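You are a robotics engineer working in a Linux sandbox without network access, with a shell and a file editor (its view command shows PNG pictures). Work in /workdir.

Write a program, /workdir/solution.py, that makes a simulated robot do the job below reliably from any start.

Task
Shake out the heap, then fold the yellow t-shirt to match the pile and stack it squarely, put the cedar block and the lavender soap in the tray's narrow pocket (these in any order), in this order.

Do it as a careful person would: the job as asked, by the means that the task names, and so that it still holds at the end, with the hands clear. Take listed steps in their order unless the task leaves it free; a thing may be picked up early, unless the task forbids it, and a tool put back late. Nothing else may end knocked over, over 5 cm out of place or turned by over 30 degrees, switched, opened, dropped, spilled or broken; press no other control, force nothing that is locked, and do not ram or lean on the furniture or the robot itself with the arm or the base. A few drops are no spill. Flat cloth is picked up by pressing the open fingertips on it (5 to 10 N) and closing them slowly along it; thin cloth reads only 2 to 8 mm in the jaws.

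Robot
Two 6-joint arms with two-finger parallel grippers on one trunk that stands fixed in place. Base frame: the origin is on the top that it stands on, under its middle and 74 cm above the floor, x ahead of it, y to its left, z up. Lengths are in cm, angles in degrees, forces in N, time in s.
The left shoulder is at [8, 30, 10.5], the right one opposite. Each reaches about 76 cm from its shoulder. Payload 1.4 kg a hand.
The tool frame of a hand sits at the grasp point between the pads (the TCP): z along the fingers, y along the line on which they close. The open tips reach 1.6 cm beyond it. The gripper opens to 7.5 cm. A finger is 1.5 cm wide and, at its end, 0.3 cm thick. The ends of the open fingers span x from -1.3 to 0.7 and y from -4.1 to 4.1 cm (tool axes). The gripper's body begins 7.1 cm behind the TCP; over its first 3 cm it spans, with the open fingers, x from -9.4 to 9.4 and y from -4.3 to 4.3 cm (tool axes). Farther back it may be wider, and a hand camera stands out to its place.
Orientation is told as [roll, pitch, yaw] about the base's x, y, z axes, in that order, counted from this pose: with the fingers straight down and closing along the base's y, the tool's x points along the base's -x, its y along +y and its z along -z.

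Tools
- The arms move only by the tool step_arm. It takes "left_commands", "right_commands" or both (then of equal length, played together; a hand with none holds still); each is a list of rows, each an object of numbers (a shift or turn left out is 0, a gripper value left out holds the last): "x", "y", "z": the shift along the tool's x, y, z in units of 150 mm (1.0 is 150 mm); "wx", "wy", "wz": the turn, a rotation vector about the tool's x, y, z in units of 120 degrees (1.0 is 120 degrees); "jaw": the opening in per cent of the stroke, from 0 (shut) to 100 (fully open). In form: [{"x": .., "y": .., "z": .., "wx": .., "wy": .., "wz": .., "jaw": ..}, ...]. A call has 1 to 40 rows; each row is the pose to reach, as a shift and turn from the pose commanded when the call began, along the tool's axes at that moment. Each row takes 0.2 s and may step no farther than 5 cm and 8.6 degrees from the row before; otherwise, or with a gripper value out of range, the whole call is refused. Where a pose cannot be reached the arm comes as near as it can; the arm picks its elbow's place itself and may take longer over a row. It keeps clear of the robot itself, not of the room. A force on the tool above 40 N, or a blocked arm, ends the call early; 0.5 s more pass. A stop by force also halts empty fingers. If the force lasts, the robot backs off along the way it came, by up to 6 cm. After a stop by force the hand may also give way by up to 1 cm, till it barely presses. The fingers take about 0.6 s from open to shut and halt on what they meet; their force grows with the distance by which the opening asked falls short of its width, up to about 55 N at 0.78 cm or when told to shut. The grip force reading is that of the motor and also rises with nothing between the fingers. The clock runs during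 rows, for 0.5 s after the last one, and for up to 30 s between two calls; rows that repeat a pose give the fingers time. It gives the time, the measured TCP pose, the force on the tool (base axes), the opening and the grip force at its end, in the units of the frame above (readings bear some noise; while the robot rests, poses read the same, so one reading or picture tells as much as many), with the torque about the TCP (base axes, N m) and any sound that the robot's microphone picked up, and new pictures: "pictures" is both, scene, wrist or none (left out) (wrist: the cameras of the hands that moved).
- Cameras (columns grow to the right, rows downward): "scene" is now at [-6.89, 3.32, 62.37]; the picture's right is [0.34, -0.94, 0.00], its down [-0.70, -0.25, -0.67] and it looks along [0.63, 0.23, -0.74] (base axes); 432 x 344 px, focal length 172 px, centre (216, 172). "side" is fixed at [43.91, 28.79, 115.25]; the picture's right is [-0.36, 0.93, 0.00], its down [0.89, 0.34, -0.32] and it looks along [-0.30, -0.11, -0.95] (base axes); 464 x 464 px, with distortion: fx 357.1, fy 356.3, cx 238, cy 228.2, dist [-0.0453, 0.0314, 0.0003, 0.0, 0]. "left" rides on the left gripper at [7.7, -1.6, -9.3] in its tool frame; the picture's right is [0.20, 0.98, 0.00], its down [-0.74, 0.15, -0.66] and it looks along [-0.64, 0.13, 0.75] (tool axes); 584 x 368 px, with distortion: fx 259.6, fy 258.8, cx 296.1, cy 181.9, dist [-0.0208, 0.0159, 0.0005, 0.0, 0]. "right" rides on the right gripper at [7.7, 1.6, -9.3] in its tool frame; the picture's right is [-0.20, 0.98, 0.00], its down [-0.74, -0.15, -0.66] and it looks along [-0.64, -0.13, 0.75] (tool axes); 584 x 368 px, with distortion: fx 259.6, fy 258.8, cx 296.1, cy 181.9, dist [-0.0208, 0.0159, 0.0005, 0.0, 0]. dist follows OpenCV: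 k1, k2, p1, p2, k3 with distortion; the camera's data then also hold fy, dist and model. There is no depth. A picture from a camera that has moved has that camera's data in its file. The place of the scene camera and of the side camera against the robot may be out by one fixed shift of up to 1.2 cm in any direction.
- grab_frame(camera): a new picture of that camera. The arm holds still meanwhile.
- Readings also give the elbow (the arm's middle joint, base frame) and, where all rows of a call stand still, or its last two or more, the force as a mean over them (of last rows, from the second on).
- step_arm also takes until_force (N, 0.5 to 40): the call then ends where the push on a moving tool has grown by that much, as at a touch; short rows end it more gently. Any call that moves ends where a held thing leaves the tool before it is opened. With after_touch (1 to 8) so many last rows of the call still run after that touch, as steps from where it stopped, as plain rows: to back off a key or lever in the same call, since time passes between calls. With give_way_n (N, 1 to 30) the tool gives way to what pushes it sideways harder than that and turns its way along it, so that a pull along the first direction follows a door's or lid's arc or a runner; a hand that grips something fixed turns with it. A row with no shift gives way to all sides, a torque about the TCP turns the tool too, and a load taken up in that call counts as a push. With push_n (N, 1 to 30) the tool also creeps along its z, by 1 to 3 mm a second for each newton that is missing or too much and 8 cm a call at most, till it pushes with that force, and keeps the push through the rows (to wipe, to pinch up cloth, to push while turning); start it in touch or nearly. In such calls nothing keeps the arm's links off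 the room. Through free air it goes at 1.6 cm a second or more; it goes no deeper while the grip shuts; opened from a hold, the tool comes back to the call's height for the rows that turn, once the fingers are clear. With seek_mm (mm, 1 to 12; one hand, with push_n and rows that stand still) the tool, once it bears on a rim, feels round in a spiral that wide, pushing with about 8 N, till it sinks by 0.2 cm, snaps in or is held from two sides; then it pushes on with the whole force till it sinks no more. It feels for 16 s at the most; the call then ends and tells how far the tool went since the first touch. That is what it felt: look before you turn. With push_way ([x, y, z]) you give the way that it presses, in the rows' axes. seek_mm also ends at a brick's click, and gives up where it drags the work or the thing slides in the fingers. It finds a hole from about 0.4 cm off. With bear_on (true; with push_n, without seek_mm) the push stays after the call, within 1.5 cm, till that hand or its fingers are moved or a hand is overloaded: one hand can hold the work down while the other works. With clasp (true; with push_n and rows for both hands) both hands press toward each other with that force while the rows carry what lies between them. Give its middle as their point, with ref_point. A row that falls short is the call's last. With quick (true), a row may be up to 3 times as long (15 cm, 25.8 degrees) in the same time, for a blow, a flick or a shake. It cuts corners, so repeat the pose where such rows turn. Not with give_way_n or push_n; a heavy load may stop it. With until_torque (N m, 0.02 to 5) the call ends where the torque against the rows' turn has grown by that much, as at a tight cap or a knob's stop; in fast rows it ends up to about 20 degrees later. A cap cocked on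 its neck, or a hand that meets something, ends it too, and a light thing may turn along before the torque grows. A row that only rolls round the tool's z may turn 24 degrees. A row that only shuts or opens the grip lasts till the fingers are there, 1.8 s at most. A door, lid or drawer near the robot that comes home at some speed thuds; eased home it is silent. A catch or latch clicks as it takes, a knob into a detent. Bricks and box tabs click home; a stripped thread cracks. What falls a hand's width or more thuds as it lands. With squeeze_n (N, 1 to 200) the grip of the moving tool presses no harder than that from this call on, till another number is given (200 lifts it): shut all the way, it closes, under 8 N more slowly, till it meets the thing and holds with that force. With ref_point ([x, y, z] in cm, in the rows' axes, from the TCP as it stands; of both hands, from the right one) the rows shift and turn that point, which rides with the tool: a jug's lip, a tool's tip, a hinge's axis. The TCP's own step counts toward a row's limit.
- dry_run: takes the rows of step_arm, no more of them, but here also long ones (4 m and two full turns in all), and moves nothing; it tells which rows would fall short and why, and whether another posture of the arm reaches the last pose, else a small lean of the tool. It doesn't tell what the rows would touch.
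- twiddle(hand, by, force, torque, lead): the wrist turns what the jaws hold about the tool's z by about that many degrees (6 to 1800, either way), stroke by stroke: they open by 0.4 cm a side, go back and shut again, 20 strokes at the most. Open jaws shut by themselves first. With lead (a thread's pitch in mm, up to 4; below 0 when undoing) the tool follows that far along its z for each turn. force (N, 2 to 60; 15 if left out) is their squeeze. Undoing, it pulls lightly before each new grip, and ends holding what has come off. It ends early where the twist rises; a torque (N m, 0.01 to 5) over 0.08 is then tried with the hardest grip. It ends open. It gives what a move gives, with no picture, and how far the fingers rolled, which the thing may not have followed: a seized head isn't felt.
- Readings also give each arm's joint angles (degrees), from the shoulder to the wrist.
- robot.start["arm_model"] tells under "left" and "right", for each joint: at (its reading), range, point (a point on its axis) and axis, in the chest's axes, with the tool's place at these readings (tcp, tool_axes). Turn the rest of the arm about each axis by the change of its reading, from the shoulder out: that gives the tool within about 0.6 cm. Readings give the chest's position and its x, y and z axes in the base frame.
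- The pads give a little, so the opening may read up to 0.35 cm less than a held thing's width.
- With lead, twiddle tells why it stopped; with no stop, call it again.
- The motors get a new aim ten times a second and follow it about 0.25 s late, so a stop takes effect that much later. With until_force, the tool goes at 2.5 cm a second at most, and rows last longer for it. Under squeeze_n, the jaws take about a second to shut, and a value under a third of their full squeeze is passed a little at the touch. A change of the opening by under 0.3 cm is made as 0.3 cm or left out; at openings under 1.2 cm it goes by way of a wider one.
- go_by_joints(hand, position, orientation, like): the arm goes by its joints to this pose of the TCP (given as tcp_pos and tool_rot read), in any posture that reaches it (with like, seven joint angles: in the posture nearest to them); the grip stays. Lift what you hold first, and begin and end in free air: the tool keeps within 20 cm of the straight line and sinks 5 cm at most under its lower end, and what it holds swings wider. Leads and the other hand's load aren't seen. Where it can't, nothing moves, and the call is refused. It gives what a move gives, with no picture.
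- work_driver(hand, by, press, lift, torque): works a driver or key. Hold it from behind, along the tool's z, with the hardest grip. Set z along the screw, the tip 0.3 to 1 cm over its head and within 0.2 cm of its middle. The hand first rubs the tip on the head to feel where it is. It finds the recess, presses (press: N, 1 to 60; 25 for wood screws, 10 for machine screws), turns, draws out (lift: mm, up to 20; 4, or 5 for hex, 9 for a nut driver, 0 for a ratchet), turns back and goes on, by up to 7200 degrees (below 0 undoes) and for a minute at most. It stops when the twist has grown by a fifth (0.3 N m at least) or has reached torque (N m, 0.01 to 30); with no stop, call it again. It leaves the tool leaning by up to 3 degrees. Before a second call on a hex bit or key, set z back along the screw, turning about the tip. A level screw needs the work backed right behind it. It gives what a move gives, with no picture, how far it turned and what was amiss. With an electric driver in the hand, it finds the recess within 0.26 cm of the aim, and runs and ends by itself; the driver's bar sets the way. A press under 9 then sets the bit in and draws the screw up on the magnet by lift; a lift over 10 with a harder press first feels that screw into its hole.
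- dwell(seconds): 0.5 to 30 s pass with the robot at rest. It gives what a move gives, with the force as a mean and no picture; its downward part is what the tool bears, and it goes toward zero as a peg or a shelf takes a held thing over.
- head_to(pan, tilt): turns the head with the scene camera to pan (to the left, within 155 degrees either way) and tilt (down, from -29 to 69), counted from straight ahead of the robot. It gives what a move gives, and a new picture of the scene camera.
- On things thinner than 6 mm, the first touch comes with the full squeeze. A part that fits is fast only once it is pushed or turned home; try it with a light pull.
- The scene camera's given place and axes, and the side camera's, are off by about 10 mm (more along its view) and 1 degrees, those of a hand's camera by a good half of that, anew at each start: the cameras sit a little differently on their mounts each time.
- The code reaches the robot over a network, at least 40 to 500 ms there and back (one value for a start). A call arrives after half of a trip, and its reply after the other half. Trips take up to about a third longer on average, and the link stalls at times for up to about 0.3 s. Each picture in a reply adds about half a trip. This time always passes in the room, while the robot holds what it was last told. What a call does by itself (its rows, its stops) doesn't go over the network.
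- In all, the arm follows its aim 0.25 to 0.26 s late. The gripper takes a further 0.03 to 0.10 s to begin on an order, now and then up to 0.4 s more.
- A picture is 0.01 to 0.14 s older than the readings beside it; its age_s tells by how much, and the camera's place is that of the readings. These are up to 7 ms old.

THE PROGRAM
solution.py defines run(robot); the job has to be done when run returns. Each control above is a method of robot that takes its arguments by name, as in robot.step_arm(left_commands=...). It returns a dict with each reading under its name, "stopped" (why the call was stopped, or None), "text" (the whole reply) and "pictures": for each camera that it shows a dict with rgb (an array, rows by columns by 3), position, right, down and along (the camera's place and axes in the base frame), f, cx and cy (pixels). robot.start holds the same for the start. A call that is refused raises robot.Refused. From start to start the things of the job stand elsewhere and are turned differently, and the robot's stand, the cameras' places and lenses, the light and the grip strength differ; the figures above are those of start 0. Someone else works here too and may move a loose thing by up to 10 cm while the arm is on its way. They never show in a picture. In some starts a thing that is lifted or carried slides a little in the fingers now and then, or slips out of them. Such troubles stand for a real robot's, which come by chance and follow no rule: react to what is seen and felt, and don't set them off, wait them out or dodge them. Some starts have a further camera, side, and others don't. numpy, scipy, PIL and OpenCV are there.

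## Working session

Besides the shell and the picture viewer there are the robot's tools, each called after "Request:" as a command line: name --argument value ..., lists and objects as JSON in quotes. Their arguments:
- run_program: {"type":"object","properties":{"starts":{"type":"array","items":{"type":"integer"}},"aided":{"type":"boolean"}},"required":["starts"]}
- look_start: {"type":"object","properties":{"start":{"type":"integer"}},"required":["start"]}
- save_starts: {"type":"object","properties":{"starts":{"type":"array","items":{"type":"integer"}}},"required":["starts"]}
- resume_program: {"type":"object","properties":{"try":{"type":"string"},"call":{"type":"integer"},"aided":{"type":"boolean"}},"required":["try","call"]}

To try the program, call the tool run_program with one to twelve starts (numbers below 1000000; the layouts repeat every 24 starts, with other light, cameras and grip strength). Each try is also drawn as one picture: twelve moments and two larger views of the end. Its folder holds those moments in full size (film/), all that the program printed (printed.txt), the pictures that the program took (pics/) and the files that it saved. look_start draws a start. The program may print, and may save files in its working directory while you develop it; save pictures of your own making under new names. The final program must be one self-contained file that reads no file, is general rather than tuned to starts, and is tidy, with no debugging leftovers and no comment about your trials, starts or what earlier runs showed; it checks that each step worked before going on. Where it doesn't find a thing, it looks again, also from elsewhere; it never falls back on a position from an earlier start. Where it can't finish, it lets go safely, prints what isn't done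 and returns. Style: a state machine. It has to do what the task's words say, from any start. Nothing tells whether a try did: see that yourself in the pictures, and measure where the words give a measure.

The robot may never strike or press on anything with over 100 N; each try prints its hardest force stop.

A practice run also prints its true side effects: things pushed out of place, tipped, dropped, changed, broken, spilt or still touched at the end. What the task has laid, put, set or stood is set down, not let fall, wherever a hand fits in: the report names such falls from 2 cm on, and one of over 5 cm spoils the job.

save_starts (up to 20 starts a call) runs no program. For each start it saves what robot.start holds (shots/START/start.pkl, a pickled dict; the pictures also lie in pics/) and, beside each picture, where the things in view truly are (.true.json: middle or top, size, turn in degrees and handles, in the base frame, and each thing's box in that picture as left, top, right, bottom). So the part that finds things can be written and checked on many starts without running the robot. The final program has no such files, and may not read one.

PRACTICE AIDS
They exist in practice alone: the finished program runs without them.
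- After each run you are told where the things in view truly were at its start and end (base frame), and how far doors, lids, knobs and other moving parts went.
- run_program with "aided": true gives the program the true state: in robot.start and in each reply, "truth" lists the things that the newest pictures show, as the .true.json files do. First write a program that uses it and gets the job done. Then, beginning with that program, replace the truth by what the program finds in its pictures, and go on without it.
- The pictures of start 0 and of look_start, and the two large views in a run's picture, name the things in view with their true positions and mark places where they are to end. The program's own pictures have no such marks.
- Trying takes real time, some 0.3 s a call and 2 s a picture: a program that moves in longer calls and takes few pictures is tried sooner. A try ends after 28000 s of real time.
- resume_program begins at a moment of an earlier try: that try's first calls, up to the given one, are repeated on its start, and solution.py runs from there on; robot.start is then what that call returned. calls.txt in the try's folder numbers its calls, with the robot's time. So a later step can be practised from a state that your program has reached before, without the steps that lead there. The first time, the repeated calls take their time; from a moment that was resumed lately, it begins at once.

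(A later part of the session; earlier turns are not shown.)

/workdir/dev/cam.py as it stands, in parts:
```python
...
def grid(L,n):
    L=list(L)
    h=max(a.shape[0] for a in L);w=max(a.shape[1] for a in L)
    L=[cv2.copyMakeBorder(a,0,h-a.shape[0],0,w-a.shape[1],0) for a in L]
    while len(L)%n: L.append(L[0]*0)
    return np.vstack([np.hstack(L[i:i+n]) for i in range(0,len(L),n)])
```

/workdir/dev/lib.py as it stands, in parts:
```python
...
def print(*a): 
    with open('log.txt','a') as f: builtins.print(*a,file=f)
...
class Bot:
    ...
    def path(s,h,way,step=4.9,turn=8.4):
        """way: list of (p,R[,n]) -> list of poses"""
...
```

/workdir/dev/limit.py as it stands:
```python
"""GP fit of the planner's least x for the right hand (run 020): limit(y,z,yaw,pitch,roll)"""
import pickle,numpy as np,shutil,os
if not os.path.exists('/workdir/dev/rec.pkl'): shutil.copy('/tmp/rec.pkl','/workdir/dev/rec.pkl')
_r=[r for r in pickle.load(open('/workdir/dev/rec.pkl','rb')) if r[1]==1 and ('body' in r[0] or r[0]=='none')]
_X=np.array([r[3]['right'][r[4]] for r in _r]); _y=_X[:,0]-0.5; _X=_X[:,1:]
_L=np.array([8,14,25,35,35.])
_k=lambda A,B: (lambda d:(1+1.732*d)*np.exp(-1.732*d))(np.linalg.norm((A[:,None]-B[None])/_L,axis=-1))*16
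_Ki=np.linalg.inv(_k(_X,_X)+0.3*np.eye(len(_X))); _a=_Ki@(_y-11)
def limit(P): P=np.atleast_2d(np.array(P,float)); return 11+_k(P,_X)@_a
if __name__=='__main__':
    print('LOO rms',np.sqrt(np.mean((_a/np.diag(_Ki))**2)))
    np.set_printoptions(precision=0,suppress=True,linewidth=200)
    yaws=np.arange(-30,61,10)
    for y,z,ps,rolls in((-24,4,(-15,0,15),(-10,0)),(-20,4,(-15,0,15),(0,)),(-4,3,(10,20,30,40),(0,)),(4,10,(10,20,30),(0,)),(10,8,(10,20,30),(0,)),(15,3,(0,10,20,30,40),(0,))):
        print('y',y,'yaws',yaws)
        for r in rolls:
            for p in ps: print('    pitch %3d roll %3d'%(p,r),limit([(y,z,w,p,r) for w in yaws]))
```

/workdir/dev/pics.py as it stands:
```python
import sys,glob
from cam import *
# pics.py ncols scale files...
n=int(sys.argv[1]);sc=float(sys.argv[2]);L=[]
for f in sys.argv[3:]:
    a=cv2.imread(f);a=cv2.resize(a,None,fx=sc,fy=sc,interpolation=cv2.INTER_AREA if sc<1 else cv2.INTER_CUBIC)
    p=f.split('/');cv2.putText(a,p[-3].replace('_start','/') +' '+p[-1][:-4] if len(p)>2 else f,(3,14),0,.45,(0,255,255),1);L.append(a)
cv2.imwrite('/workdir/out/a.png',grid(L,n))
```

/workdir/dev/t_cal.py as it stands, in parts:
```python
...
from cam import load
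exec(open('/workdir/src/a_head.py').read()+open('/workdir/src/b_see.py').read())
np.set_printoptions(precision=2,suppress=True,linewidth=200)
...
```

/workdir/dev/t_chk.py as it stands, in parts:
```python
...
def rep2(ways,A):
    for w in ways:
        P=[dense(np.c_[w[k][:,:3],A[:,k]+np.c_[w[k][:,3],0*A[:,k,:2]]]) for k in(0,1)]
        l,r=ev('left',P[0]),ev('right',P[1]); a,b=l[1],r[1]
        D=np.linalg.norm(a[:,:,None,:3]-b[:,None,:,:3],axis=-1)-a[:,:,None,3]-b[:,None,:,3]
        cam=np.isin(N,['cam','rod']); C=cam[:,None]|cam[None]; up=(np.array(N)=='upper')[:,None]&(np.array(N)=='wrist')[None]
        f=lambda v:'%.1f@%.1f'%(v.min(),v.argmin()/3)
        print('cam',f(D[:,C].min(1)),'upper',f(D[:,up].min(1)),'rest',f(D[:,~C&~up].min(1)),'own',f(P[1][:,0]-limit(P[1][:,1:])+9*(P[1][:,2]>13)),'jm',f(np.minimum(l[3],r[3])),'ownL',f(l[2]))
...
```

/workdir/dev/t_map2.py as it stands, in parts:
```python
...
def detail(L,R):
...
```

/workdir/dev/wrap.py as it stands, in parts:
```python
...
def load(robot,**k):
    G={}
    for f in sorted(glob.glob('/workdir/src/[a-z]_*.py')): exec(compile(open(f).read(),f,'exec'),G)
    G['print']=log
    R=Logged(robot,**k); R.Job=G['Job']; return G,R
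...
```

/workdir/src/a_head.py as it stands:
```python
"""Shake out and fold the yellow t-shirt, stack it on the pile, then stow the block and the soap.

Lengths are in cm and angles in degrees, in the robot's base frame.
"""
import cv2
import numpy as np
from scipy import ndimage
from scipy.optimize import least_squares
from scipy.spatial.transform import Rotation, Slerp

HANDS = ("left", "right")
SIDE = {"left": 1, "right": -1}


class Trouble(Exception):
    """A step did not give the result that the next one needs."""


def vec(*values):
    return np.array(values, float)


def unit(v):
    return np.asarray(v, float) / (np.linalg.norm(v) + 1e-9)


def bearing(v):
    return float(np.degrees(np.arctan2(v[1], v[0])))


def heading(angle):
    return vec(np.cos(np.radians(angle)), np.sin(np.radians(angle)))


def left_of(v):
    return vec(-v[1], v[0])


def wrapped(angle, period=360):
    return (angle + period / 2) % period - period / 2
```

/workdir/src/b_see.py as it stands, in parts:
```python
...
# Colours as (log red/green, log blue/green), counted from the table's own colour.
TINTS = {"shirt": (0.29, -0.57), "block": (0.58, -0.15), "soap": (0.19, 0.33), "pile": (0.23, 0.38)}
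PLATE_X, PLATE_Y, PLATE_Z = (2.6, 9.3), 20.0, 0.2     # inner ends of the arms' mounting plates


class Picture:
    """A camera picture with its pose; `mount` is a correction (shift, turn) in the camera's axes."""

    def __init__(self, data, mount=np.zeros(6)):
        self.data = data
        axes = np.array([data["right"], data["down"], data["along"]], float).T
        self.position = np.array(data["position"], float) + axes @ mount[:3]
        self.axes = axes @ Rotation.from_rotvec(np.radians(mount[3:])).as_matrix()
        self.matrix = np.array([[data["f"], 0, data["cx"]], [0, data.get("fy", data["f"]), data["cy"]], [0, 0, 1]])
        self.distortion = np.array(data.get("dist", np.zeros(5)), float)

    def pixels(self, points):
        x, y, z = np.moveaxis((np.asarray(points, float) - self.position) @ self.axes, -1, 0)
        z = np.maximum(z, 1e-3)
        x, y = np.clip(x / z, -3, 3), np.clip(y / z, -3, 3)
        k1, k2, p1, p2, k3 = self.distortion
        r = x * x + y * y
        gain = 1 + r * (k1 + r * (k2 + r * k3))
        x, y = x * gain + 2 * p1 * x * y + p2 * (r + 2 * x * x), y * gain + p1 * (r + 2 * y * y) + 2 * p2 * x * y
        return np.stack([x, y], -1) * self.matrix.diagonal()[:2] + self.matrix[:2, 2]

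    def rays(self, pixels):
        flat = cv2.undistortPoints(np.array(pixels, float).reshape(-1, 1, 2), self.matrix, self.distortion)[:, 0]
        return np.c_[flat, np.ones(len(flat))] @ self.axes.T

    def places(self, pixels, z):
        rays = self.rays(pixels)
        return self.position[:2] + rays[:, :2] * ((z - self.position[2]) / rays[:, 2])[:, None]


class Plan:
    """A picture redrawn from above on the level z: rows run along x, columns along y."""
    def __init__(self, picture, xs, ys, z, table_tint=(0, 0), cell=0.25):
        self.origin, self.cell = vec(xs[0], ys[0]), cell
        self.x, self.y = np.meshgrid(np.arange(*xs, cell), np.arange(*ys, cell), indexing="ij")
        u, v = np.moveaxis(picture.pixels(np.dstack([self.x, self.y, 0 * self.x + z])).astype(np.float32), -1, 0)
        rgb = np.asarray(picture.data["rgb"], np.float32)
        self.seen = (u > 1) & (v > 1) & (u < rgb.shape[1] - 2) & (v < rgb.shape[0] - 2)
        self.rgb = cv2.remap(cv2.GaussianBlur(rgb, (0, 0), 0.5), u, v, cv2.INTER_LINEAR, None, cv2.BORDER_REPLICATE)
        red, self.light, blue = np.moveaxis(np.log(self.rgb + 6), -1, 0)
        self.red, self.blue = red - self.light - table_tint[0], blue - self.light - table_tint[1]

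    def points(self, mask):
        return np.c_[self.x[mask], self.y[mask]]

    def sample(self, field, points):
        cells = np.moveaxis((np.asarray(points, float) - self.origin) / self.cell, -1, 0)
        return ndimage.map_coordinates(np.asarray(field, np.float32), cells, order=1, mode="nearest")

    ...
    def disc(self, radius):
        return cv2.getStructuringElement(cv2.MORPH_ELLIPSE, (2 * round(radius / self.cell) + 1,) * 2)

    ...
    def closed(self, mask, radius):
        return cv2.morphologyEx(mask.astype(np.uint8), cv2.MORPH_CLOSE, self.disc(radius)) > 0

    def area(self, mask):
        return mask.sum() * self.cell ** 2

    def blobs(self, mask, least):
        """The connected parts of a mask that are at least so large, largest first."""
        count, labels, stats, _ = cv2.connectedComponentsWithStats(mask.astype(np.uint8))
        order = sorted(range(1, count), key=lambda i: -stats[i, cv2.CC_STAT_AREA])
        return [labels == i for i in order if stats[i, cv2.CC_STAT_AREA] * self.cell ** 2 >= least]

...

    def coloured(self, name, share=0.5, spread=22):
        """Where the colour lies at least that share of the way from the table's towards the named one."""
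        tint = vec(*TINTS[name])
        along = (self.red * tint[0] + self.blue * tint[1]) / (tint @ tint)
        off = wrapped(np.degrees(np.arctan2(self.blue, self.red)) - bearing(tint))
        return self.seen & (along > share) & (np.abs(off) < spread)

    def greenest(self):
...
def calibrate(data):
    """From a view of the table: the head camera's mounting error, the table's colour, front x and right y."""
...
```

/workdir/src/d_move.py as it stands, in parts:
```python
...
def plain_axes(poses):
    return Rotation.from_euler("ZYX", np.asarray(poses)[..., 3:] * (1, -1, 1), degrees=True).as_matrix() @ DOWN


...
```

```bash
cd /workdir/dev; cat > t_opt2.py <<'E'
from t_chk import *
cam=np.isin(N,['cam','rod']); C=cam[:,None]|cam[None]; up=(np.array(N)=='upper')[:,None]&(np.array(N)=='wrist')[None]
NEED=np.where(C,4.0,np.where(up,3.0,4.5))
def pick(pls,prs,z,CL,CR,prev=None,w=(1,0.25,0.4),n=4):
    o={}
    for h,ps,Cc in(('left',pls,CL),('right',prs,CR)):
        Cc=np.array(list(itertools.product(*Cc)),float); B=[];pen=((Cc*w)**2).sum(1)/1500
        for p in ps:
            P=np.c_[np.tile([*p,z],(len(Cc),1)),Cc]; e=ev(h,P); B.append(e[1])
            bent=np.degrees(np.arccos(np.clip((e[0][:,:,2]*plain_axes(P)[:,:,2]).sum(1),-1,1)))
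            pen=pen+np.maximum(2-e[3],0)**2+bent**2/200
            if h=='right' and z<13: pen=pen+np.maximum(2-(P[:,0]-limit(P[:,1:])),0)**2
        k=np.argsort(pen)[:150]; o[h]=(Cc[k],[b[k] for b in B],pen[k])
    l,r=o['left'],o['right']; T=l[2][:,None]+r[2][None]
    for a,b in zip(l[1],r[1]):
        for i in range(len(a)):
            D=np.linalg.norm(a[i][None,:,None,:3]-b[:,None,:,:3],axis=-1)-a[i][None,:,None,3]-b[:,None,:,3]
            T[i]+=np.maximum((NEED-D).max((1,2)),0)**2
    for f in np.argsort(T.ravel())[:n]:
        i,j=np.unravel_index(f,T.shape); print('  %.2f'%T[i,j],l[0][i],r[0][j],detail([*pls[0],z,*l[0][i]],[*prs[0],z,*r[0][j]]))
Y=np.arange(-50,51,10);Pi=np.arange(-30,46,7.5)
for tag,y,z,lr,rr in(('hem',15,2.4,(0,),(0,)),('hem',13,2.4,(0,),(0,)),('up',9,10,(-30,-15,0),(0,15)),('top',-2,15.5,(-30,-15,0),(0,15)),('land',-21,4,(-40,-25,-10),(-8,0)),('land',-25,4,(-40,-25,-10),(-8,0))):
    print(tag,y); cases=((12.5,1),(15.5,0),(12.5,-1))
    pick([(x+17.5,y+d) for x,d in cases],[(x+1.4,y+d) for x,d in cases],z,(Y,Pi,lr),(Y,Pi,rr),n=3)
E
time python3 t_opt2.py
```

```text
hem 15
  0.39 [  0. -22.   0.] [20. 45.  0.] upper-wrist 3.4, base-rail 5.0, base-wrist 5.1 | own 11.2 -0.6 | jm 13 46 point [-22.   0.] [42. 14.]
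  0.41 [  0. -30.   0.] [20. 45.  0.] upper-wrist 4.0, base-rail 5.1, base-wrist 5.1 | own 10.1 -0.6 | jm 6 46 point [-30.   0.] [42. 14.]
  0.44 [ 10. -22.   0.] [20. 45.  0.] upper-wrist 3.6, base-rail 5.1, base-wrist 5.2 | own 12.3 -0.6 | jm 15 46 point [-22.  -4.] [42. 14.]
hem 13
  0.23 [  0. -30.   0.] [10. 45.  0.] upper-wrist 4.0, base-wrist 4.6, upper-rail 6.4 | own 10.6 -0.9 | jm 5 38 point [-30.   0.] [44.  7.]
  0.24 [ 10. -22.   0.] [10. 45.  0.] upper-wrist 3.8, base-wrist 4.6, base-rail 6.5 | own 13.2 -0.9 | jm 15 38 point [-22.  -4.] [44.  7.]
  0.24 [  0. -22.   0.] [10. 45.  0.] upper-wrist 3.6, base-wrist 4.6, base-rail 6.4 | own 11.9 -0.9 | jm 12 38 point [-22.   0.] [44.  7.]
up 9
  0.09 [ 0. -8.  0.] [ 0. 45.  0.] upper-wrist 4.6, cam-rail 4.8, cam-fing 6.9 | own 13.3 -1.2 | jm 9 13 point [-7.  0.] [45.  0.]
  0.09 [  0. -15. -15.] [ 0. 38.  0.] upper-wrist 4.4, cam-rail 5.1, elbow-wrist 6.6 | own 12.5 0.3 | jm 12 14 point [-14. -15.] [38.  0.]
  0.09 [  0. -15. -15.] [ 0. 30. 15.] cam-rail 4.5, cam-m 6.8, elbow-wrist 7.1 | own 12.5 2.4 | jm 12 39 point [-14. -15.] [29. 15.]
top -2
  0.12 [  0.   0. -15.] [ 0. 45.  0.] cam-rail 3.9, cam-fing 5.4, cam-m 6.3 | own 16.3 -3.9 | jm 12 8 point [  0. -15.] [45.  0.]
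  0.13 [  0.   0. -15.] [ 0. 45. 15.] cam-rail 4.6, cam-fing 5.7, cam-m 6.9 | own 16.3 -1.6 | jm 12 31 point [  0. -15.] [43. 15.]
  0.13 [  0.  -8. -15.] [ 0. 38. 15.] cam-rail 4.4, cam-fing 6.6, cam-m 6.8 | own 15.7 -1.2 | jm 5 30 point [ -7. -15.] [36. 15.]
land -21
  0.79 [-30.  15. -40.] [ 0.  0. -8.] cam-rail 4.6, fore-wrist 5.0, cam-wrist 5.3 | own 14.8 3.6 | jm 38 24 point [ -9. -41.] [ 0. -8.]
  0.81 [-30.   8. -40.] [ 0.  0. -8.] cam-wrist 4.1, cam-rail 4.4, rod-wrist 5.5 | own 15.4 3.6 | jm 23 24 point [-14. -37.] [ 0. -8.]
  0.85 [-30.  15. -40.] [10.  0.  0.] cam-rail 5.2, fore-wrist 5.4, rod-rail 6.1 | own 14.8 1.1 | jm 38 28 point [ -9. -41.] [0. 0.]
land -25
  2.95 [ 10. -30. -40.] [-20. -30.   0.] cam-m 3.4, cam-rail 3.7, cam-wrist 3.8 | own 15.7 2.0 | jm 33 18 point [-15. -44.] [-28.  10.]
  3.55 [  0. -30. -40.] [-20. -30.   0.] fing-wrist 3.6, tip-wrist 3.7, rail-wrist 4.0 | own 16.7 2.0 | jm 4 18 point [-23. -40.] [-28.  10.]
  3.65 [-30.  15. -40.] [ 0.  0. -8.] cam-rail 4.6, fore-wrist 4.8, wrist-wrist 5.4 | own 14.2 0.3 | jm 17 23 point [ -9. -41.] [ 0. -8.]
real	0m12.726s
user	0m12.925s
sys	0m0.088s
```

```bash
cd /workdir/dev; python3 - <<'E'
import sys,json; from cam import *
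from t_map import Picture
c=load('/workdir/start0/pics/000_side.png'); P=Picture(c)
print('base',P.places([(208,198)],1),P.places([(209,186)],8))
for z in(0,10,20,30,40,50,58): print(z,P.pixels([0,0,z]).round(0),P.pixels([-16,0,z]).round(0))
c=load('/workdir/runs/019_start196/pics/097_scene.png'); print(c['position'])
im=cv2.imread('/workdir/runs/019_start196/film/'+sorted(__import__('os').listdir('/workdir/runs/019_start196/film'))[5]); print(im.shape); cv2.imwrite('/workdir/out/a.png',im)
E
```

```text
base [[1.25126494 1.31558437]] [[-0.24795105  1.65282532]]
0 [206. 195.] [223. 157.]
10 [204. 182.] [222. 143.]
20 [201. 168.] [220. 125.]
30 [197. 150.] [219. 105.]
40 [193. 129.] [217.  80.]
50 [187. 103.] [215.  50.]
58 [182.  77.] [212.  21.]
[-7.39, -0.01, 61.08]
(400, 640, 3)
```

View /workdir/out/a.png

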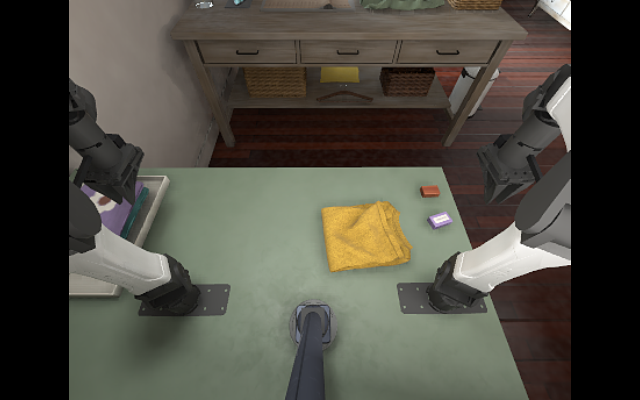

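```bash
cd /workdir; sed -i 's/^POLE = .*/POLE = np.array([(-0.275 * z, 0, z, 5.0 if z < 6 else 2.5) for z in range(0, 60, 4)])/' src/d_move.py
cd dev; for r in 13 37 61 181 284; do ls ../runs/014_start$r/pics | grep -E "scene|left" | grep png | tail -3 | sed "s|^|../runs/014_start$r/pics/|"; done | tr '\n' ' '; python3 pics.py 3 1.1 ../runs/014_start13/pics/076_scene.png ../runs/014_start13/pics/074_scene.png ../runs/014_start13/pics/074_left.png ../runs/018_start196/pics/098_left.png ../runs/018_start196/pics/105_left.png ../runs/018_start196/pics/107_scene.png
```

```text
../runs/014_start13/pics/074_left.png ../runs/014_start13/pics/074_scene.png ../runs/014_start13/pics/076_scene.png ../runs/014_start37/pics/074_left.png ../runs/014_start37/pics/074_scene.png ../runs/014_start37/pics/076_scene.png ../runs/014_start61/pics/074_left.png ../runs/014_start61/pics/074_scene.png ../runs/014_start61/pics/076_scene.png ../runs/014_start181/pics/075_left.png ../runs/014_start181/pics/075_scene.png ../runs/014_start181/pics/077_scene.png ../runs/014_start284/pics/074_left.png ../runs/014_start284/pics/074_scene.png ../runs/014_start284/pics/076_scene.png 
```

View /workdir/out/a.png

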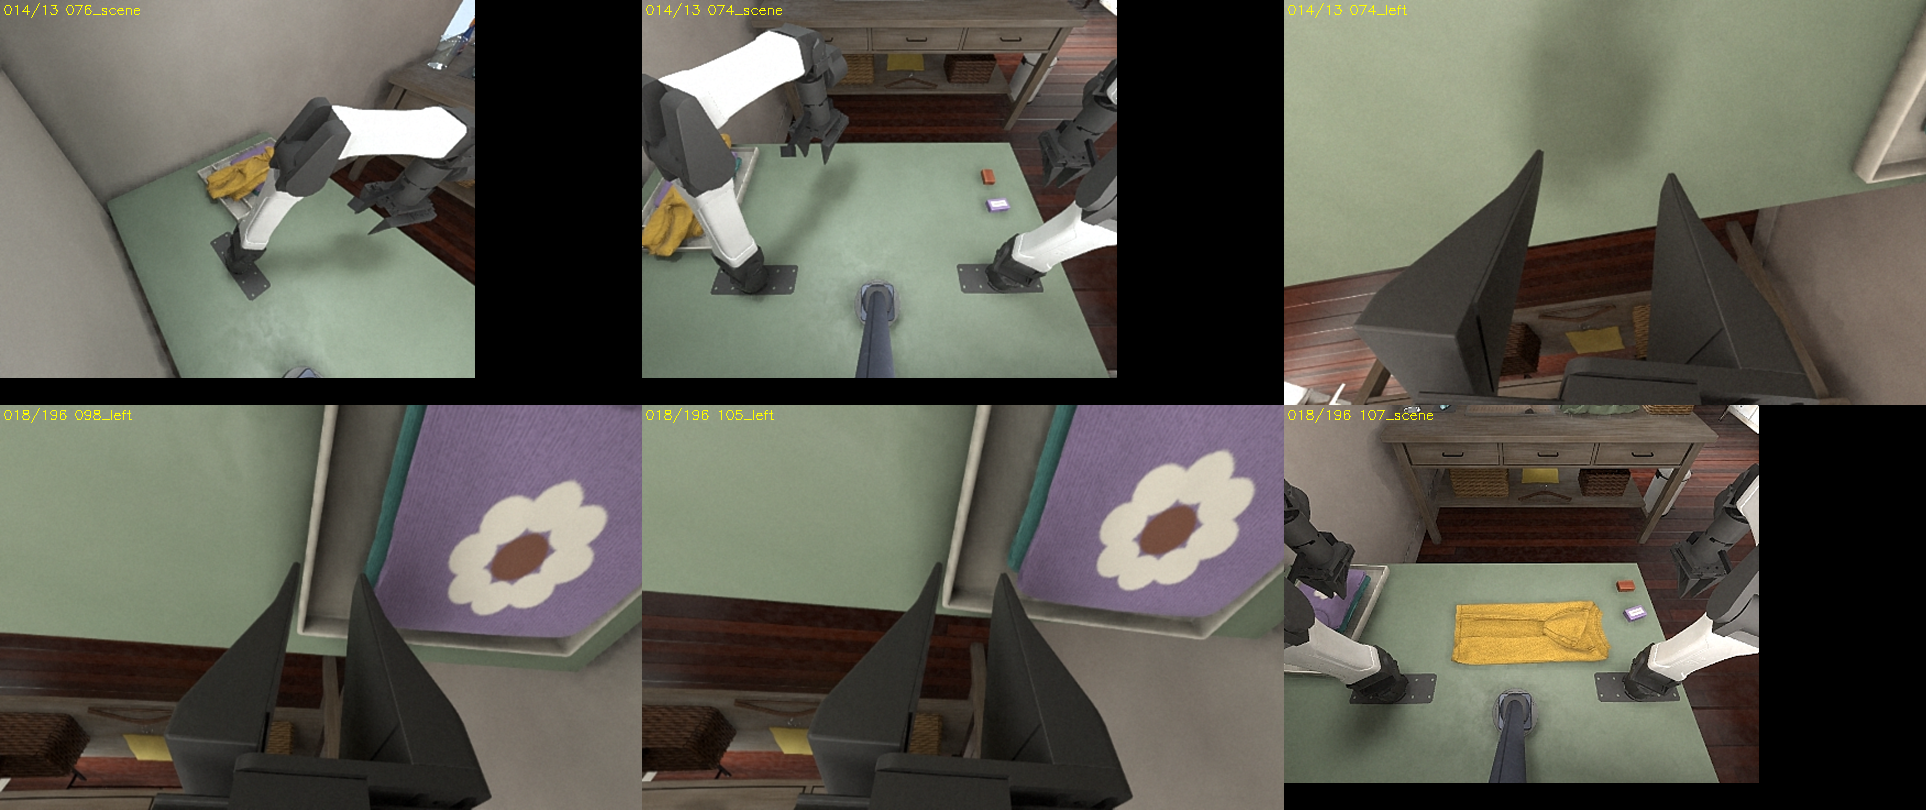

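```bash
cd /workdir; python3 - <<'E'
import re
p='src/b_see.py'; s=open(p).read()
s=s.replace("        self.origin, self.cell = vec(xs[0], ys[0]), cell\n","        self.origin, self.cell, self.z, self.eye = vec(xs[0], ys[0]), cell, z, picture.position\n")
s=s.replace('''    def coloured(self, name, share=0.5, spread=22):
        """Where the colour lies at least that share of the way from the table's towards the named one."""
        tint = vec(*TINTS[name])
        along = (self.red * tint[0] + self.blue * tint[1]) / (tint @ tint)
        off = wrapped(np.degrees(np.arctan2(self.blue, self.red)) - bearing(tint))
        return self.seen & (along > share) & (np.abs(off) < spread)
''','''    def likeness(self, name, spread=22):
        """What share of the way from the table's colour to the named one each place shows."""
        tint = vec(*TINTS[name])
        along = (self.red * tint[0] + self.blue * tint[1]) / (tint @ tint)
        off = wrapped(np.degrees(np.arctan2(self.blue, self.red)) - bearing(tint))
        return np.clip(along, 0, 1) * (self.seen & (np.abs(off) < spread))

    def box(self, field, middle, yaw, size, heights, reach, swing, give=0.0):
        """Fits an upright box to where `field` is high, within a reach and a swing of the guess.

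        Its sides may give by so much from the size. Gives middle, yaw, size and the contrast at the sides.
        """
        steps = np.arange(-round(reach * 10), round(reach * 10) + 1) / 10
        allowed = np.abs(steps[:, None] + steps) <= give + 0.01
        fits = []
        for turn in yaw + np.linspace(-swing, swing, 25):
            drops = []
            for side in range(4):
                normal, half, breadth = heading(turn + 90 * side), size[side % 2] / 2, size[1 - side % 2] / 2
                z = heights[int((self.eye[:2] - middle) @ normal < half)]
                rim = middle + (half + steps)[:, None, None] * normal + np.linspace(-0.75, 0.75, 14)[:, None] * breadth * left_of(normal)
                rim = self.eye[:2] + (rim - self.eye[:2]) * (self.eye[2] - self.z) / (self.eye[2] - z)
                drops.append(sum(self.sample(field, rim - d * normal) - self.sample(field, rim + d * normal) for d in (0.2, 0.5)).mean(1) / 2)
            pairs = [np.where(allowed, drops[axis][:, None] + drops[axis + 2], -9) for axis in (0, 1)]
            moved = np.array([steps[list(np.unravel_index(pair.argmax(), pair.shape))] for pair in pairs])
            shift = (moved[:, 0] - moved[:, 1]) / 2
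            fits.append(Box(middle + shift[0] * heading(turn) + shift[1] * heading(turn + 90), turn,
                            size + moved.sum(1), sum(pair.max() for pair in pairs) / 4))
        return max(fits, key=lambda fit: fit.contrast)
''')
s=s.replace('''class Picture:
''','''Box = namedtuple("Box", "middle yaw size contrast")    # size: along the yaw's heading and across it


class Picture:
''',1).replace("mounting plates\n\n\nBox","mounting plates\nBox")
s=s.replace('"pile": (0.23, 0.38)}','"pile": (0.23, 0.38),\n         "tray": (0.2, 0.08)}')
open(p,'w').write(s)
p='src/a_head.py'; s=open(p).read(); s=s.replace('import cv2\n','from collections import namedtuple\n\nimport cv2\n'); open(p,'w').write(s)
E
cat > dev/t_small.py <<'E'
import sys,glob,json,time,os; sys.path.insert(0,'/workdir/dev')
from cam import load
exec(open('/workdir/src/a_head.py').read()+open('/workdir/src/b_see.py').read())
np.set_printoptions(precision=2,suppress=True,linewidth=200)
THINGS = {"block": vec(5.0, 3.2), "soap": vec(5.6, 3.4)}
def spots(plan,name,where):
    like=plan.likeness(name,16)*(plan.light>np.median(plan.light[plan.seen])-0.8)*where
    out=[]
    for part in plan.blobs(plan.closed(like>0.5,1.2),5):
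        if plan.area(part)<45:
            f=plan.box(like,plan.points(part).mean(0),0,THINGS[name],(0,2),1.5,87)
            out.append(plan.box(like,f.middle,f.yaw,THINGS[name],(0,2),0.8,12))
    return sorted(out,key=lambda f:-f.contrast)
E=[]
for d in sorted(glob.glob('/workdir/runs/01[345]*')):
    fs=sorted(glob.glob(d+'/pics/*scene.png'))
    f=[x for x in fs if not x.endswith('000_scene.png')][0]; c=load(f); i=int(d.split('start')[-1])%24
    T={t['name']:t for t in json.load(open(f'/workdir/shots/{i}/pics/000_side.true.json'))['things']}
    m,tint,fx,ry=calibrate(c); t0=time.time()
    p=Plan(Picture(c,m),(-4,fx+1.5),(ry,42),1.0,tint); e=[]; o=[]
    for n,k in(('block','cedar block'),('soap','lavender soap')):
        F=spots(p,n,(p.x<fx-.5)&(p.y>ry+.5)); b=F[0]; e+=list(b.middle-T[k]['centre'][:2])+[wrapped(b.yaw-T[k]['yaw'],180)]
        o.append([round(x.contrast,2) for x in F[:3]])
    E.append(e); print(d[-12:],np.array(e),o,round(time.time()-t0,2))
print(np.mean(E,0),np.std(E,0))
E
python3 dev/t_small.py 2>&1 | sed 's/np.float[0-9]*//g'
```

```text
013_start109 [ 0.59 -0.84 -0.25  0.15 -0.05 -2.  ] [[(0.46)], [(0.64)]] 0.19
/013_start13 [ 0.64 -0.87 -3.25  0.23 -0.12 -2.  ] [[(0.45)], [(0.61), (0.19), (0.17)]] 0.38
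013_start133 [ 0.37 -0.81 -0.25  0.01  0.03 -2.  ] [[(0.44)], [(0.56), (0.15)]] 0.29
013_start157 [-0.19  0.26 -2.25  0.04  0.02 -1.  ] [[(0.45)], [(0.64), (0.13)]] 0.3
013_start181 [ 0.08  0.11 -7.5   0.1  -0.03 -2.  ] [[(0.43)], [(0.52), (0.16)]] 0.29
013_start196 [-0.07  0.06 -1.25  0.07 -0.08 -0.75] [[(0.56)], [(0.67), (0.22)]] 0.26
013_start218 [ 0.04 -0.06 -3.   -0.   -0.01  2.25] [[(0.51)], [(0.56), (0.24)]] 0.23
013_start246 [-0.04  0.01 -8.    0.1  -0.   -3.  ] [[(0.44)], [(0.56), (0.13)]] 0.25
013_start284 [ 0.08 -0.06 -4.5   0.16 -0.13  0.5 ] [[(0.46)], [(0.52), (0.23)]] 0.26
/013_start37 [-0.09  0.28 -3.25  0.08 -0.07  1.25] [[(0.4)], [(0.48)]] 0.2
/013_start61 [-0.11  0.3  -0.25  0.01  0.01 -2.  ] [[(0.48)], [(0.63)]] 0.2
/013_start85 [ 0.23  0.37  0.75  0.25  0.02 -1.  ] [[(0.46)], [(0.6), (0.17)]] 0.24
014_start109 [ 0.56 -0.77 -1.25  0.14 -0.05 -1.  ] [[(0.47)], [(0.64)]] 0.13
/014_start13 [ 0.62 -0.84 -3.25  0.19 -0.08 -1.  ] [[(0.45)], [(0.61), (0.17)]] 0.19
014_start133 [ 0.31 -0.87 -2.25  0.02 -0.07 -2.  ] [[(0.43)], [(0.55), (0.15)]] 0.18
014_start157 [  0.05   0.3  -11.5    0.08   0.    -1.  ] [[(0.47)], [(0.64), (0.1)]] 0.18
014_start181 [ 0.07 -0.   -3.25  0.12 -0.07 -1.  ] [[(0.44)], [(0.52), (0.23), (0.11)]] 0.24
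014_start196 [-0.12  0.06 -5.25  0.06 -0.06 -1.75] [[(0.53)], [(0.67), (0.22)]] 0.34
014_start218 [ 0.05  0.05 -4.   -0.01 -0.05  2.25] [[(0.51)], [(0.57)]] 0.21
014_start246 [  0.04   0.01 -10.     0.02  -0.02   0.  ] [[(0.48)], [(0.56), (0.17)]] 0.32
014_start284 [ 0.11  0.03 -4.5   0.16 -0.13  0.5 ] [[(0.45)], [(0.51), (0.23)]] 0.34
/014_start37 [-0.08  0.27 -4.25  0.07  0.02  0.25] [[(0.4)], [(0.48)]] 0.25
/014_start61 [-0.06  0.28 -2.25  0.06 -0.02 -1.  ] [[(0.47)], [(0.64)]] 0.15
/014_start85 [ 0.15  0.31 -7.25  0.2  -0.   -1.  ] [[(0.47)], [(0.6), (0.15)]] 0.22
015_start108 [  0.19   0.06  -3.5    0.27  -0.19 -27.  ] [[(0.45)], [(0.46), (0.22)]] 0.23
015_start123 [-0.2   0.05 -3.   -0.08 -0.03 -1.75] [[(0.45)], [(0.56), (0.24)]] 0.17
/015_start13 [ 0.75 -0.87 -3.25  0.22 -0.13 -2.  ] [[(0.45)], [(0.61), (0.2)]] 0.18
015_start152 [ 0.12 -0.02 -3.5   0.19 -0.07  0.5 ] [[(0.49)], [(0.72), (0.26)]] 0.19
015_start182 [-0.18  0.43 -2.   -0.    0.04  0.  ] [[(0.44)], [(0.61), (0.24)]] 0.21
015_start196 [-0.09  0.06 -3.25  0.07 -0.07 -0.75] [[(0.52)], [(0.68), (0.23)]] 0.19
015_start218 [ 0.06  0.08 -4.   -0.01  0.01  1.25] [[(0.51)], [(0.56)]] 0.1
/015_start24 [-0.11  0.01 -3.25  0.04 -0.01 -1.  ] [[(0.46)], [(0.49), (0.25)]] 0.16
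015_start246 [  0.14   0.05 -14.    -0.06  -0.16   0.  ] [[(0.44)], [(0.58), (0.13)]] 0.16
015_start284 [-0.06  0.03 -2.5   0.11 -0.14  0.5 ] [[(0.45)], [(0.51), (0.21)]] 0.16
/015_start59 [ 1.15 -0.21 -1.25  0.64 -0.17 -1.  ] [[(0.41)], [(0.52), (0.15)]] 0.18
/015_start81 [ 0.21  0.01 -5.    0.21 -0.11  0.  ] [[(0.53)], [(0.63), (0.27)]] 0.17
[ 0.14 -0.08 -3.9   0.11 -0.05 -1.38] [0.3  0.4  3.09 0.13 0.06 4.5 ]
```

```bash
cd /workdir; cat > /tmp/v.py <<'E'
src=open('/workdir/dev/t_small.py').read().split('E=[]')[0]; exec(src)
from cam import grid
L=[]
for d,n,k in(('013_start13','block','cedar block'),('013_start157','block','cedar block'),('015_start59','block','cedar block'),('015_start246','block','cedar block'),('015_start108','soap','lavender soap')):
    d='/workdir/runs/'+d; fs=sorted(glob.glob(d+'/pics/*scene.png'))
    f=[x for x in fs if not x.endswith('000_scene.png')][0]; c=load(f); i=int(d.split('start')[-1])%24
    T={t['name']:t for t in json.load(open(f'/workdir/shots/{i}/pics/000_side.true.json'))['things']}
    m,tint,fx,ry=calibrate(c); x,y=T[k]['centre'][:2]
    p=Plan(Picture(c,m),(x-7,x+7),(y-7,y+7),1.0,tint,0.05); print(T[k],m.round(1),fx,ry)
    a=p.rgb[::-1,::-1,::-1].astype(np.uint8).copy(); b=cv2.cvtColor((p.likeness(n,16)[::-1,::-1]*255).astype(np.uint8),cv2.COLOR_GRAY2BGR)
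    for im in(a,b): cv2.circle(im,(140,140),3,(0,255,0),-1)
    L.append(np.vstack([a[:280,:280],b[:280,:280]]))
cv2.imwrite('/workdir/out/a.png',grid(L,5))
E
python3 /tmp/v.py | cut -c1-220
```

```text
{'name': 'cedar block', 'centre': [37.9, -25.5, 1.0], 'size': [5.0, 3.2, 2.0], 'yaw': 116.0, 'tilt': 0, 'foot_top_z': [0.0, 2.0], 'box': [302, 107, 320, 126]} [ 0.5  0.4  0.9 -0.7  0.2  0.3] 52.16107766157484 -46.8468485
{'name': 'cedar block', 'centre': [37.9, -25.5, 1.0], 'size': [5.0, 3.2, 2.0], 'yaw': 116.0, 'tilt': 0, 'foot_top_z': [0.0, 2.0], 'box': [302, 107, 320, 126]} [ 0.7 -0.8 -1.   0.1  0.3  0. ] 51.93322417576597 -46.5117909
{'name': 'cedar block', 'centre': [37.1, -24.0, 1.0], 'size': [5.0, 3.2, 2.0], 'yaw': 81.0, 'tilt': 0, 'foot_top_z': [0.0, 2.0], 'box': [365, 195, 384, 211]} [-0.2 -0.3  0.   0.7 -0.1 -0.9] 51.834739507323604 -46.8059785
{'name': 'cedar block', 'centre': [26.1, -18.9, 1.0], 'size': [5.0, 3.2, 2.0], 'yaw': 100.0, 'tilt': 0, 'foot_top_z': [0.0, 2.0], 'box': [324, 275, 343, 292]} [ 0.4  0.4 -1.1 -0.5 -0.5  0.5] 41.649602626445656 -41.777800
{'name': 'lavender soap', 'centre': [28.3, -35.6, 1.0], 'size': [5.6, 3.4, 2.0], 'yaw': 84.0, 'tilt': 0, 'foot_top_z': [0.0, 2.0], 'box': [103, 117, 120, 137]} [ 0.4 -0.2 -1.2 -0.2  0.7 -0.6] 51.86414464213439 -56.572156
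```

View /workdir/out/a.png

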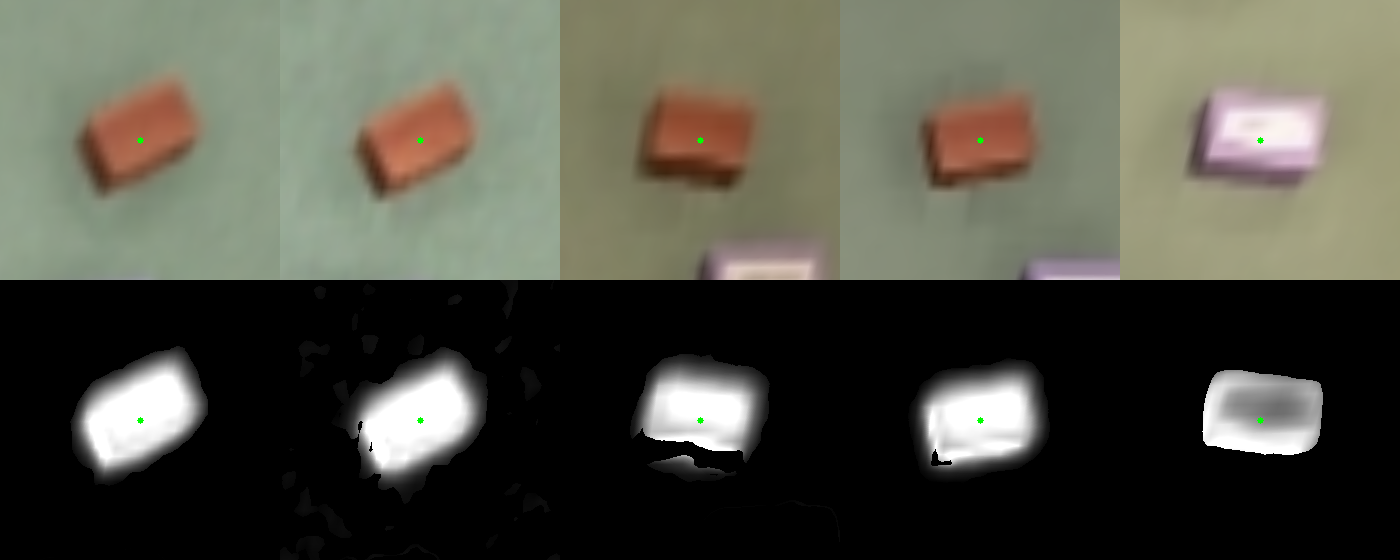

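```bash
cd /workdir; python3 - <<'E'
s=open('dev/t_small.py').read()
a=s.index('def spots'); b=s.index('E=[]')
s=s[:a]+'''Spot=namedtuple('Spot','middle yaw contrast')
def shape(outline):
    m=cv2.moments(np.float32(outline))
    return vec(m["m10"],m["m01"])/m["m00"], vec(m["mu20"]-m["mu02"],2*m["mu11"])/m["m00"], m["m00"]
SH=float(os.environ.get('SH',0.5))
def spots(plan,name,where):
    like=plan.likeness(name,20)*(plan.light>np.median(plan.light[plan.seen])-0.8)*where
    tint=vec(*TINTS[name]); wide=(plan.red*tint[0]+plan.blue*tint[1])/(tint@tint)>SH
    out=[]; size=THINGS[name]
    for part in plan.blobs(plan.closed(like>0.5,1.2),5):
        part=ndimage.binary_fill_holes(part|(wide&(cv2.dilate(part.astype(np.uint8),plan.disc(0.75))>0)))
        middle,stretch,area=shape(cv2.convexHull(np.float32(plan.points(part))))
        rise=(middle-plan.eye[:2])/(plan.eye[2]-1)
        def model(yaw):
            c=[a*size[0]/2*heading(yaw)+b*size[1]/2*heading(yaw+90)+k*rise for a in(1,-1) for b in(1,-1) for k in(1,-1)]
            return shape(cv2.convexHull(np.float32(c)))
        yaw=min(range(180),key=lambda y:np.linalg.norm(model(y)[1]-stretch))
        miss=np.linalg.norm(model(yaw)[1]-stretch)+2*abs(np.log(area/model(yaw)[2]))+2*(1-like[part].mean())
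        out.append(Spot(middle,yaw,-miss))
    return sorted(out,key=lambda f:-f.contrast)
'''+s[b:]
s=s.replace("p=Plan(Picture(c,m),(-4,fx+1.5),(ry,42),1.0,tint)","p=Plan(Picture(c,m),(-4,fx+1.5),(ry,42),1.0,tint,0.2)")
open('dev/t_small.py','w').write(s)
E
python3 dev/t_small.py 2>&1 | sed 's/np.float[0-9]*//g' | awk 'NR%2==0 || NR>24'; SH=0.7 python3 dev/t_small.py | tail -1
```

```text
/013_start13 [  0.22   0.03 -10.     0.23  -0.1   -5.  ] [[(-1.29)], [(-0.99), (-4.17)]] 0.13
013_start157 [ 0.01  0.13 -6.    0.04 -0.   -3.  ] [[(-1.12)], [(-1.03), (-3.79)]] 0.13
013_start196 [ 0.01  0.06  1.    0.06 -0.05 -2.  ] [[(-0.78)], [(-0.9), (-4.33)]] 0.11
013_start246 [ 0.04  0.04 -4.    0.09 -0.04 -2.  ] [[(-0.87)], [(-0.81), (-4.11)]] 0.11
/013_start37 [-0.12  0.13 -6.   -0.04  0.03 -3.  ] [[(-1.36)], [(-1.05), (-4.15)]] 0.13
/013_start85 [ 0.24  0.13 -5.    0.24  0.02 -4.  ] [[(-1.14)], [(-0.86), (-3.87)]] 0.12
/014_start13 [ 0.2   0.04 -7.    0.21 -0.06 -5.  ] [[(-1.2)], [(-1.0), (-4.01)]] 0.12
014_start157 [ 0.11  0.13 -7.    0.1   0.02 -3.  ] [[(-0.95)], [(-1.05), (-3.75)]] 0.12
014_start196 [-0.05  0.05  1.    0.03 -0.02 -3.  ] [[(-0.83)], [(-0.84), (-4.41)]] 0.12
014_start246 [ 0.02  0.03 -5.    0.02 -0.02 -4.  ] [[(-0.84)], [(-0.92), (-3.78)]] 0.11
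/014_start37 [-0.13  0.12 -7.   -0.04  0.02 -3.  ] [[(-1.38)], [(-1.04), (-4.1)]] 0.13
/014_start85 [ 0.24  0.13 -6.    0.23 -0.02 -4.  ] [[(-1.12)], [(-0.97), (-3.85)]] 0.13
015_start108 [-0.02  0.12  1.    0.1   0.01 -5.  ] [[(-0.55), (-12.61)], [(-1.15), (-3.68), (-41.95)]] 0.19
015_start123 [-0.21  0.07 -1.   -0.07 -0.07 -2.  ] [[(-0.93)], [(-0.86), (-4.12)]] 0.11
/015_start13 [ 0.24  0.02 -6.    0.23 -0.1  -4.  ] [[(-1.28)], [(-0.98), (-4.09)]] 0.12
015_start152 [ 0.02 -0.01  3.    0.14 -0.06 -1.  ] [[(-0.68)], [(-0.69), (-3.91)]] 0.12
015_start182 [ 0.    0.1  -7.    0.01  0.05 -2.  ] [[(-1.06)], [(-0.76), (-4.12)]] 0.12
015_start196 [ 0.    0.04 -1.    0.06 -0.02 -2.  ] [[(-0.77)], [(-0.89), (-4.38)]] 0.11
015_start218 [-0.05  0.   -2.    0.   -0.01  1.  ] [[(-0.82)], [(-0.77), (-4.33)]] 0.1
/015_start24 [-0.24 -0.05 -2.   -0.04  0.03  1.  ] [[(-0.92)], [(-0.9), (-3.84)]] 0.12
015_start246 [-0.09 -0.   -3.   -0.09 -0.02 -2.  ] [[(-0.98)], [(-0.86), (-3.94)]] 0.11
015_start284 [-0.1  -0.03  2.    0.03 -0.09  1.  ] [[(-0.94)], [(-0.82), (-2.7), (-3.34)]] 0.15
/015_start59 [ 0.06  0.05 -3.    0.2  -0.07 -5.  ] [[(-1.23)], [(-1.34), (-4.33)]] 0.12
/015_start81 [ 0.22 -0.06  0.    0.22 -0.12  1.  ] [[(-0.88)], [(-0.69), (-4.25)]] 0.12
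[ 0.01  0.05 -3.69  0.07 -0.03 -2.25] [0.12 0.06 3.51 0.1  0.05 1.91]
[ 0.01  0.05 -3.86  0.08 -0.03 -2.25] [0.13 0.06 3.67 0.1  0.05 1.92]
```

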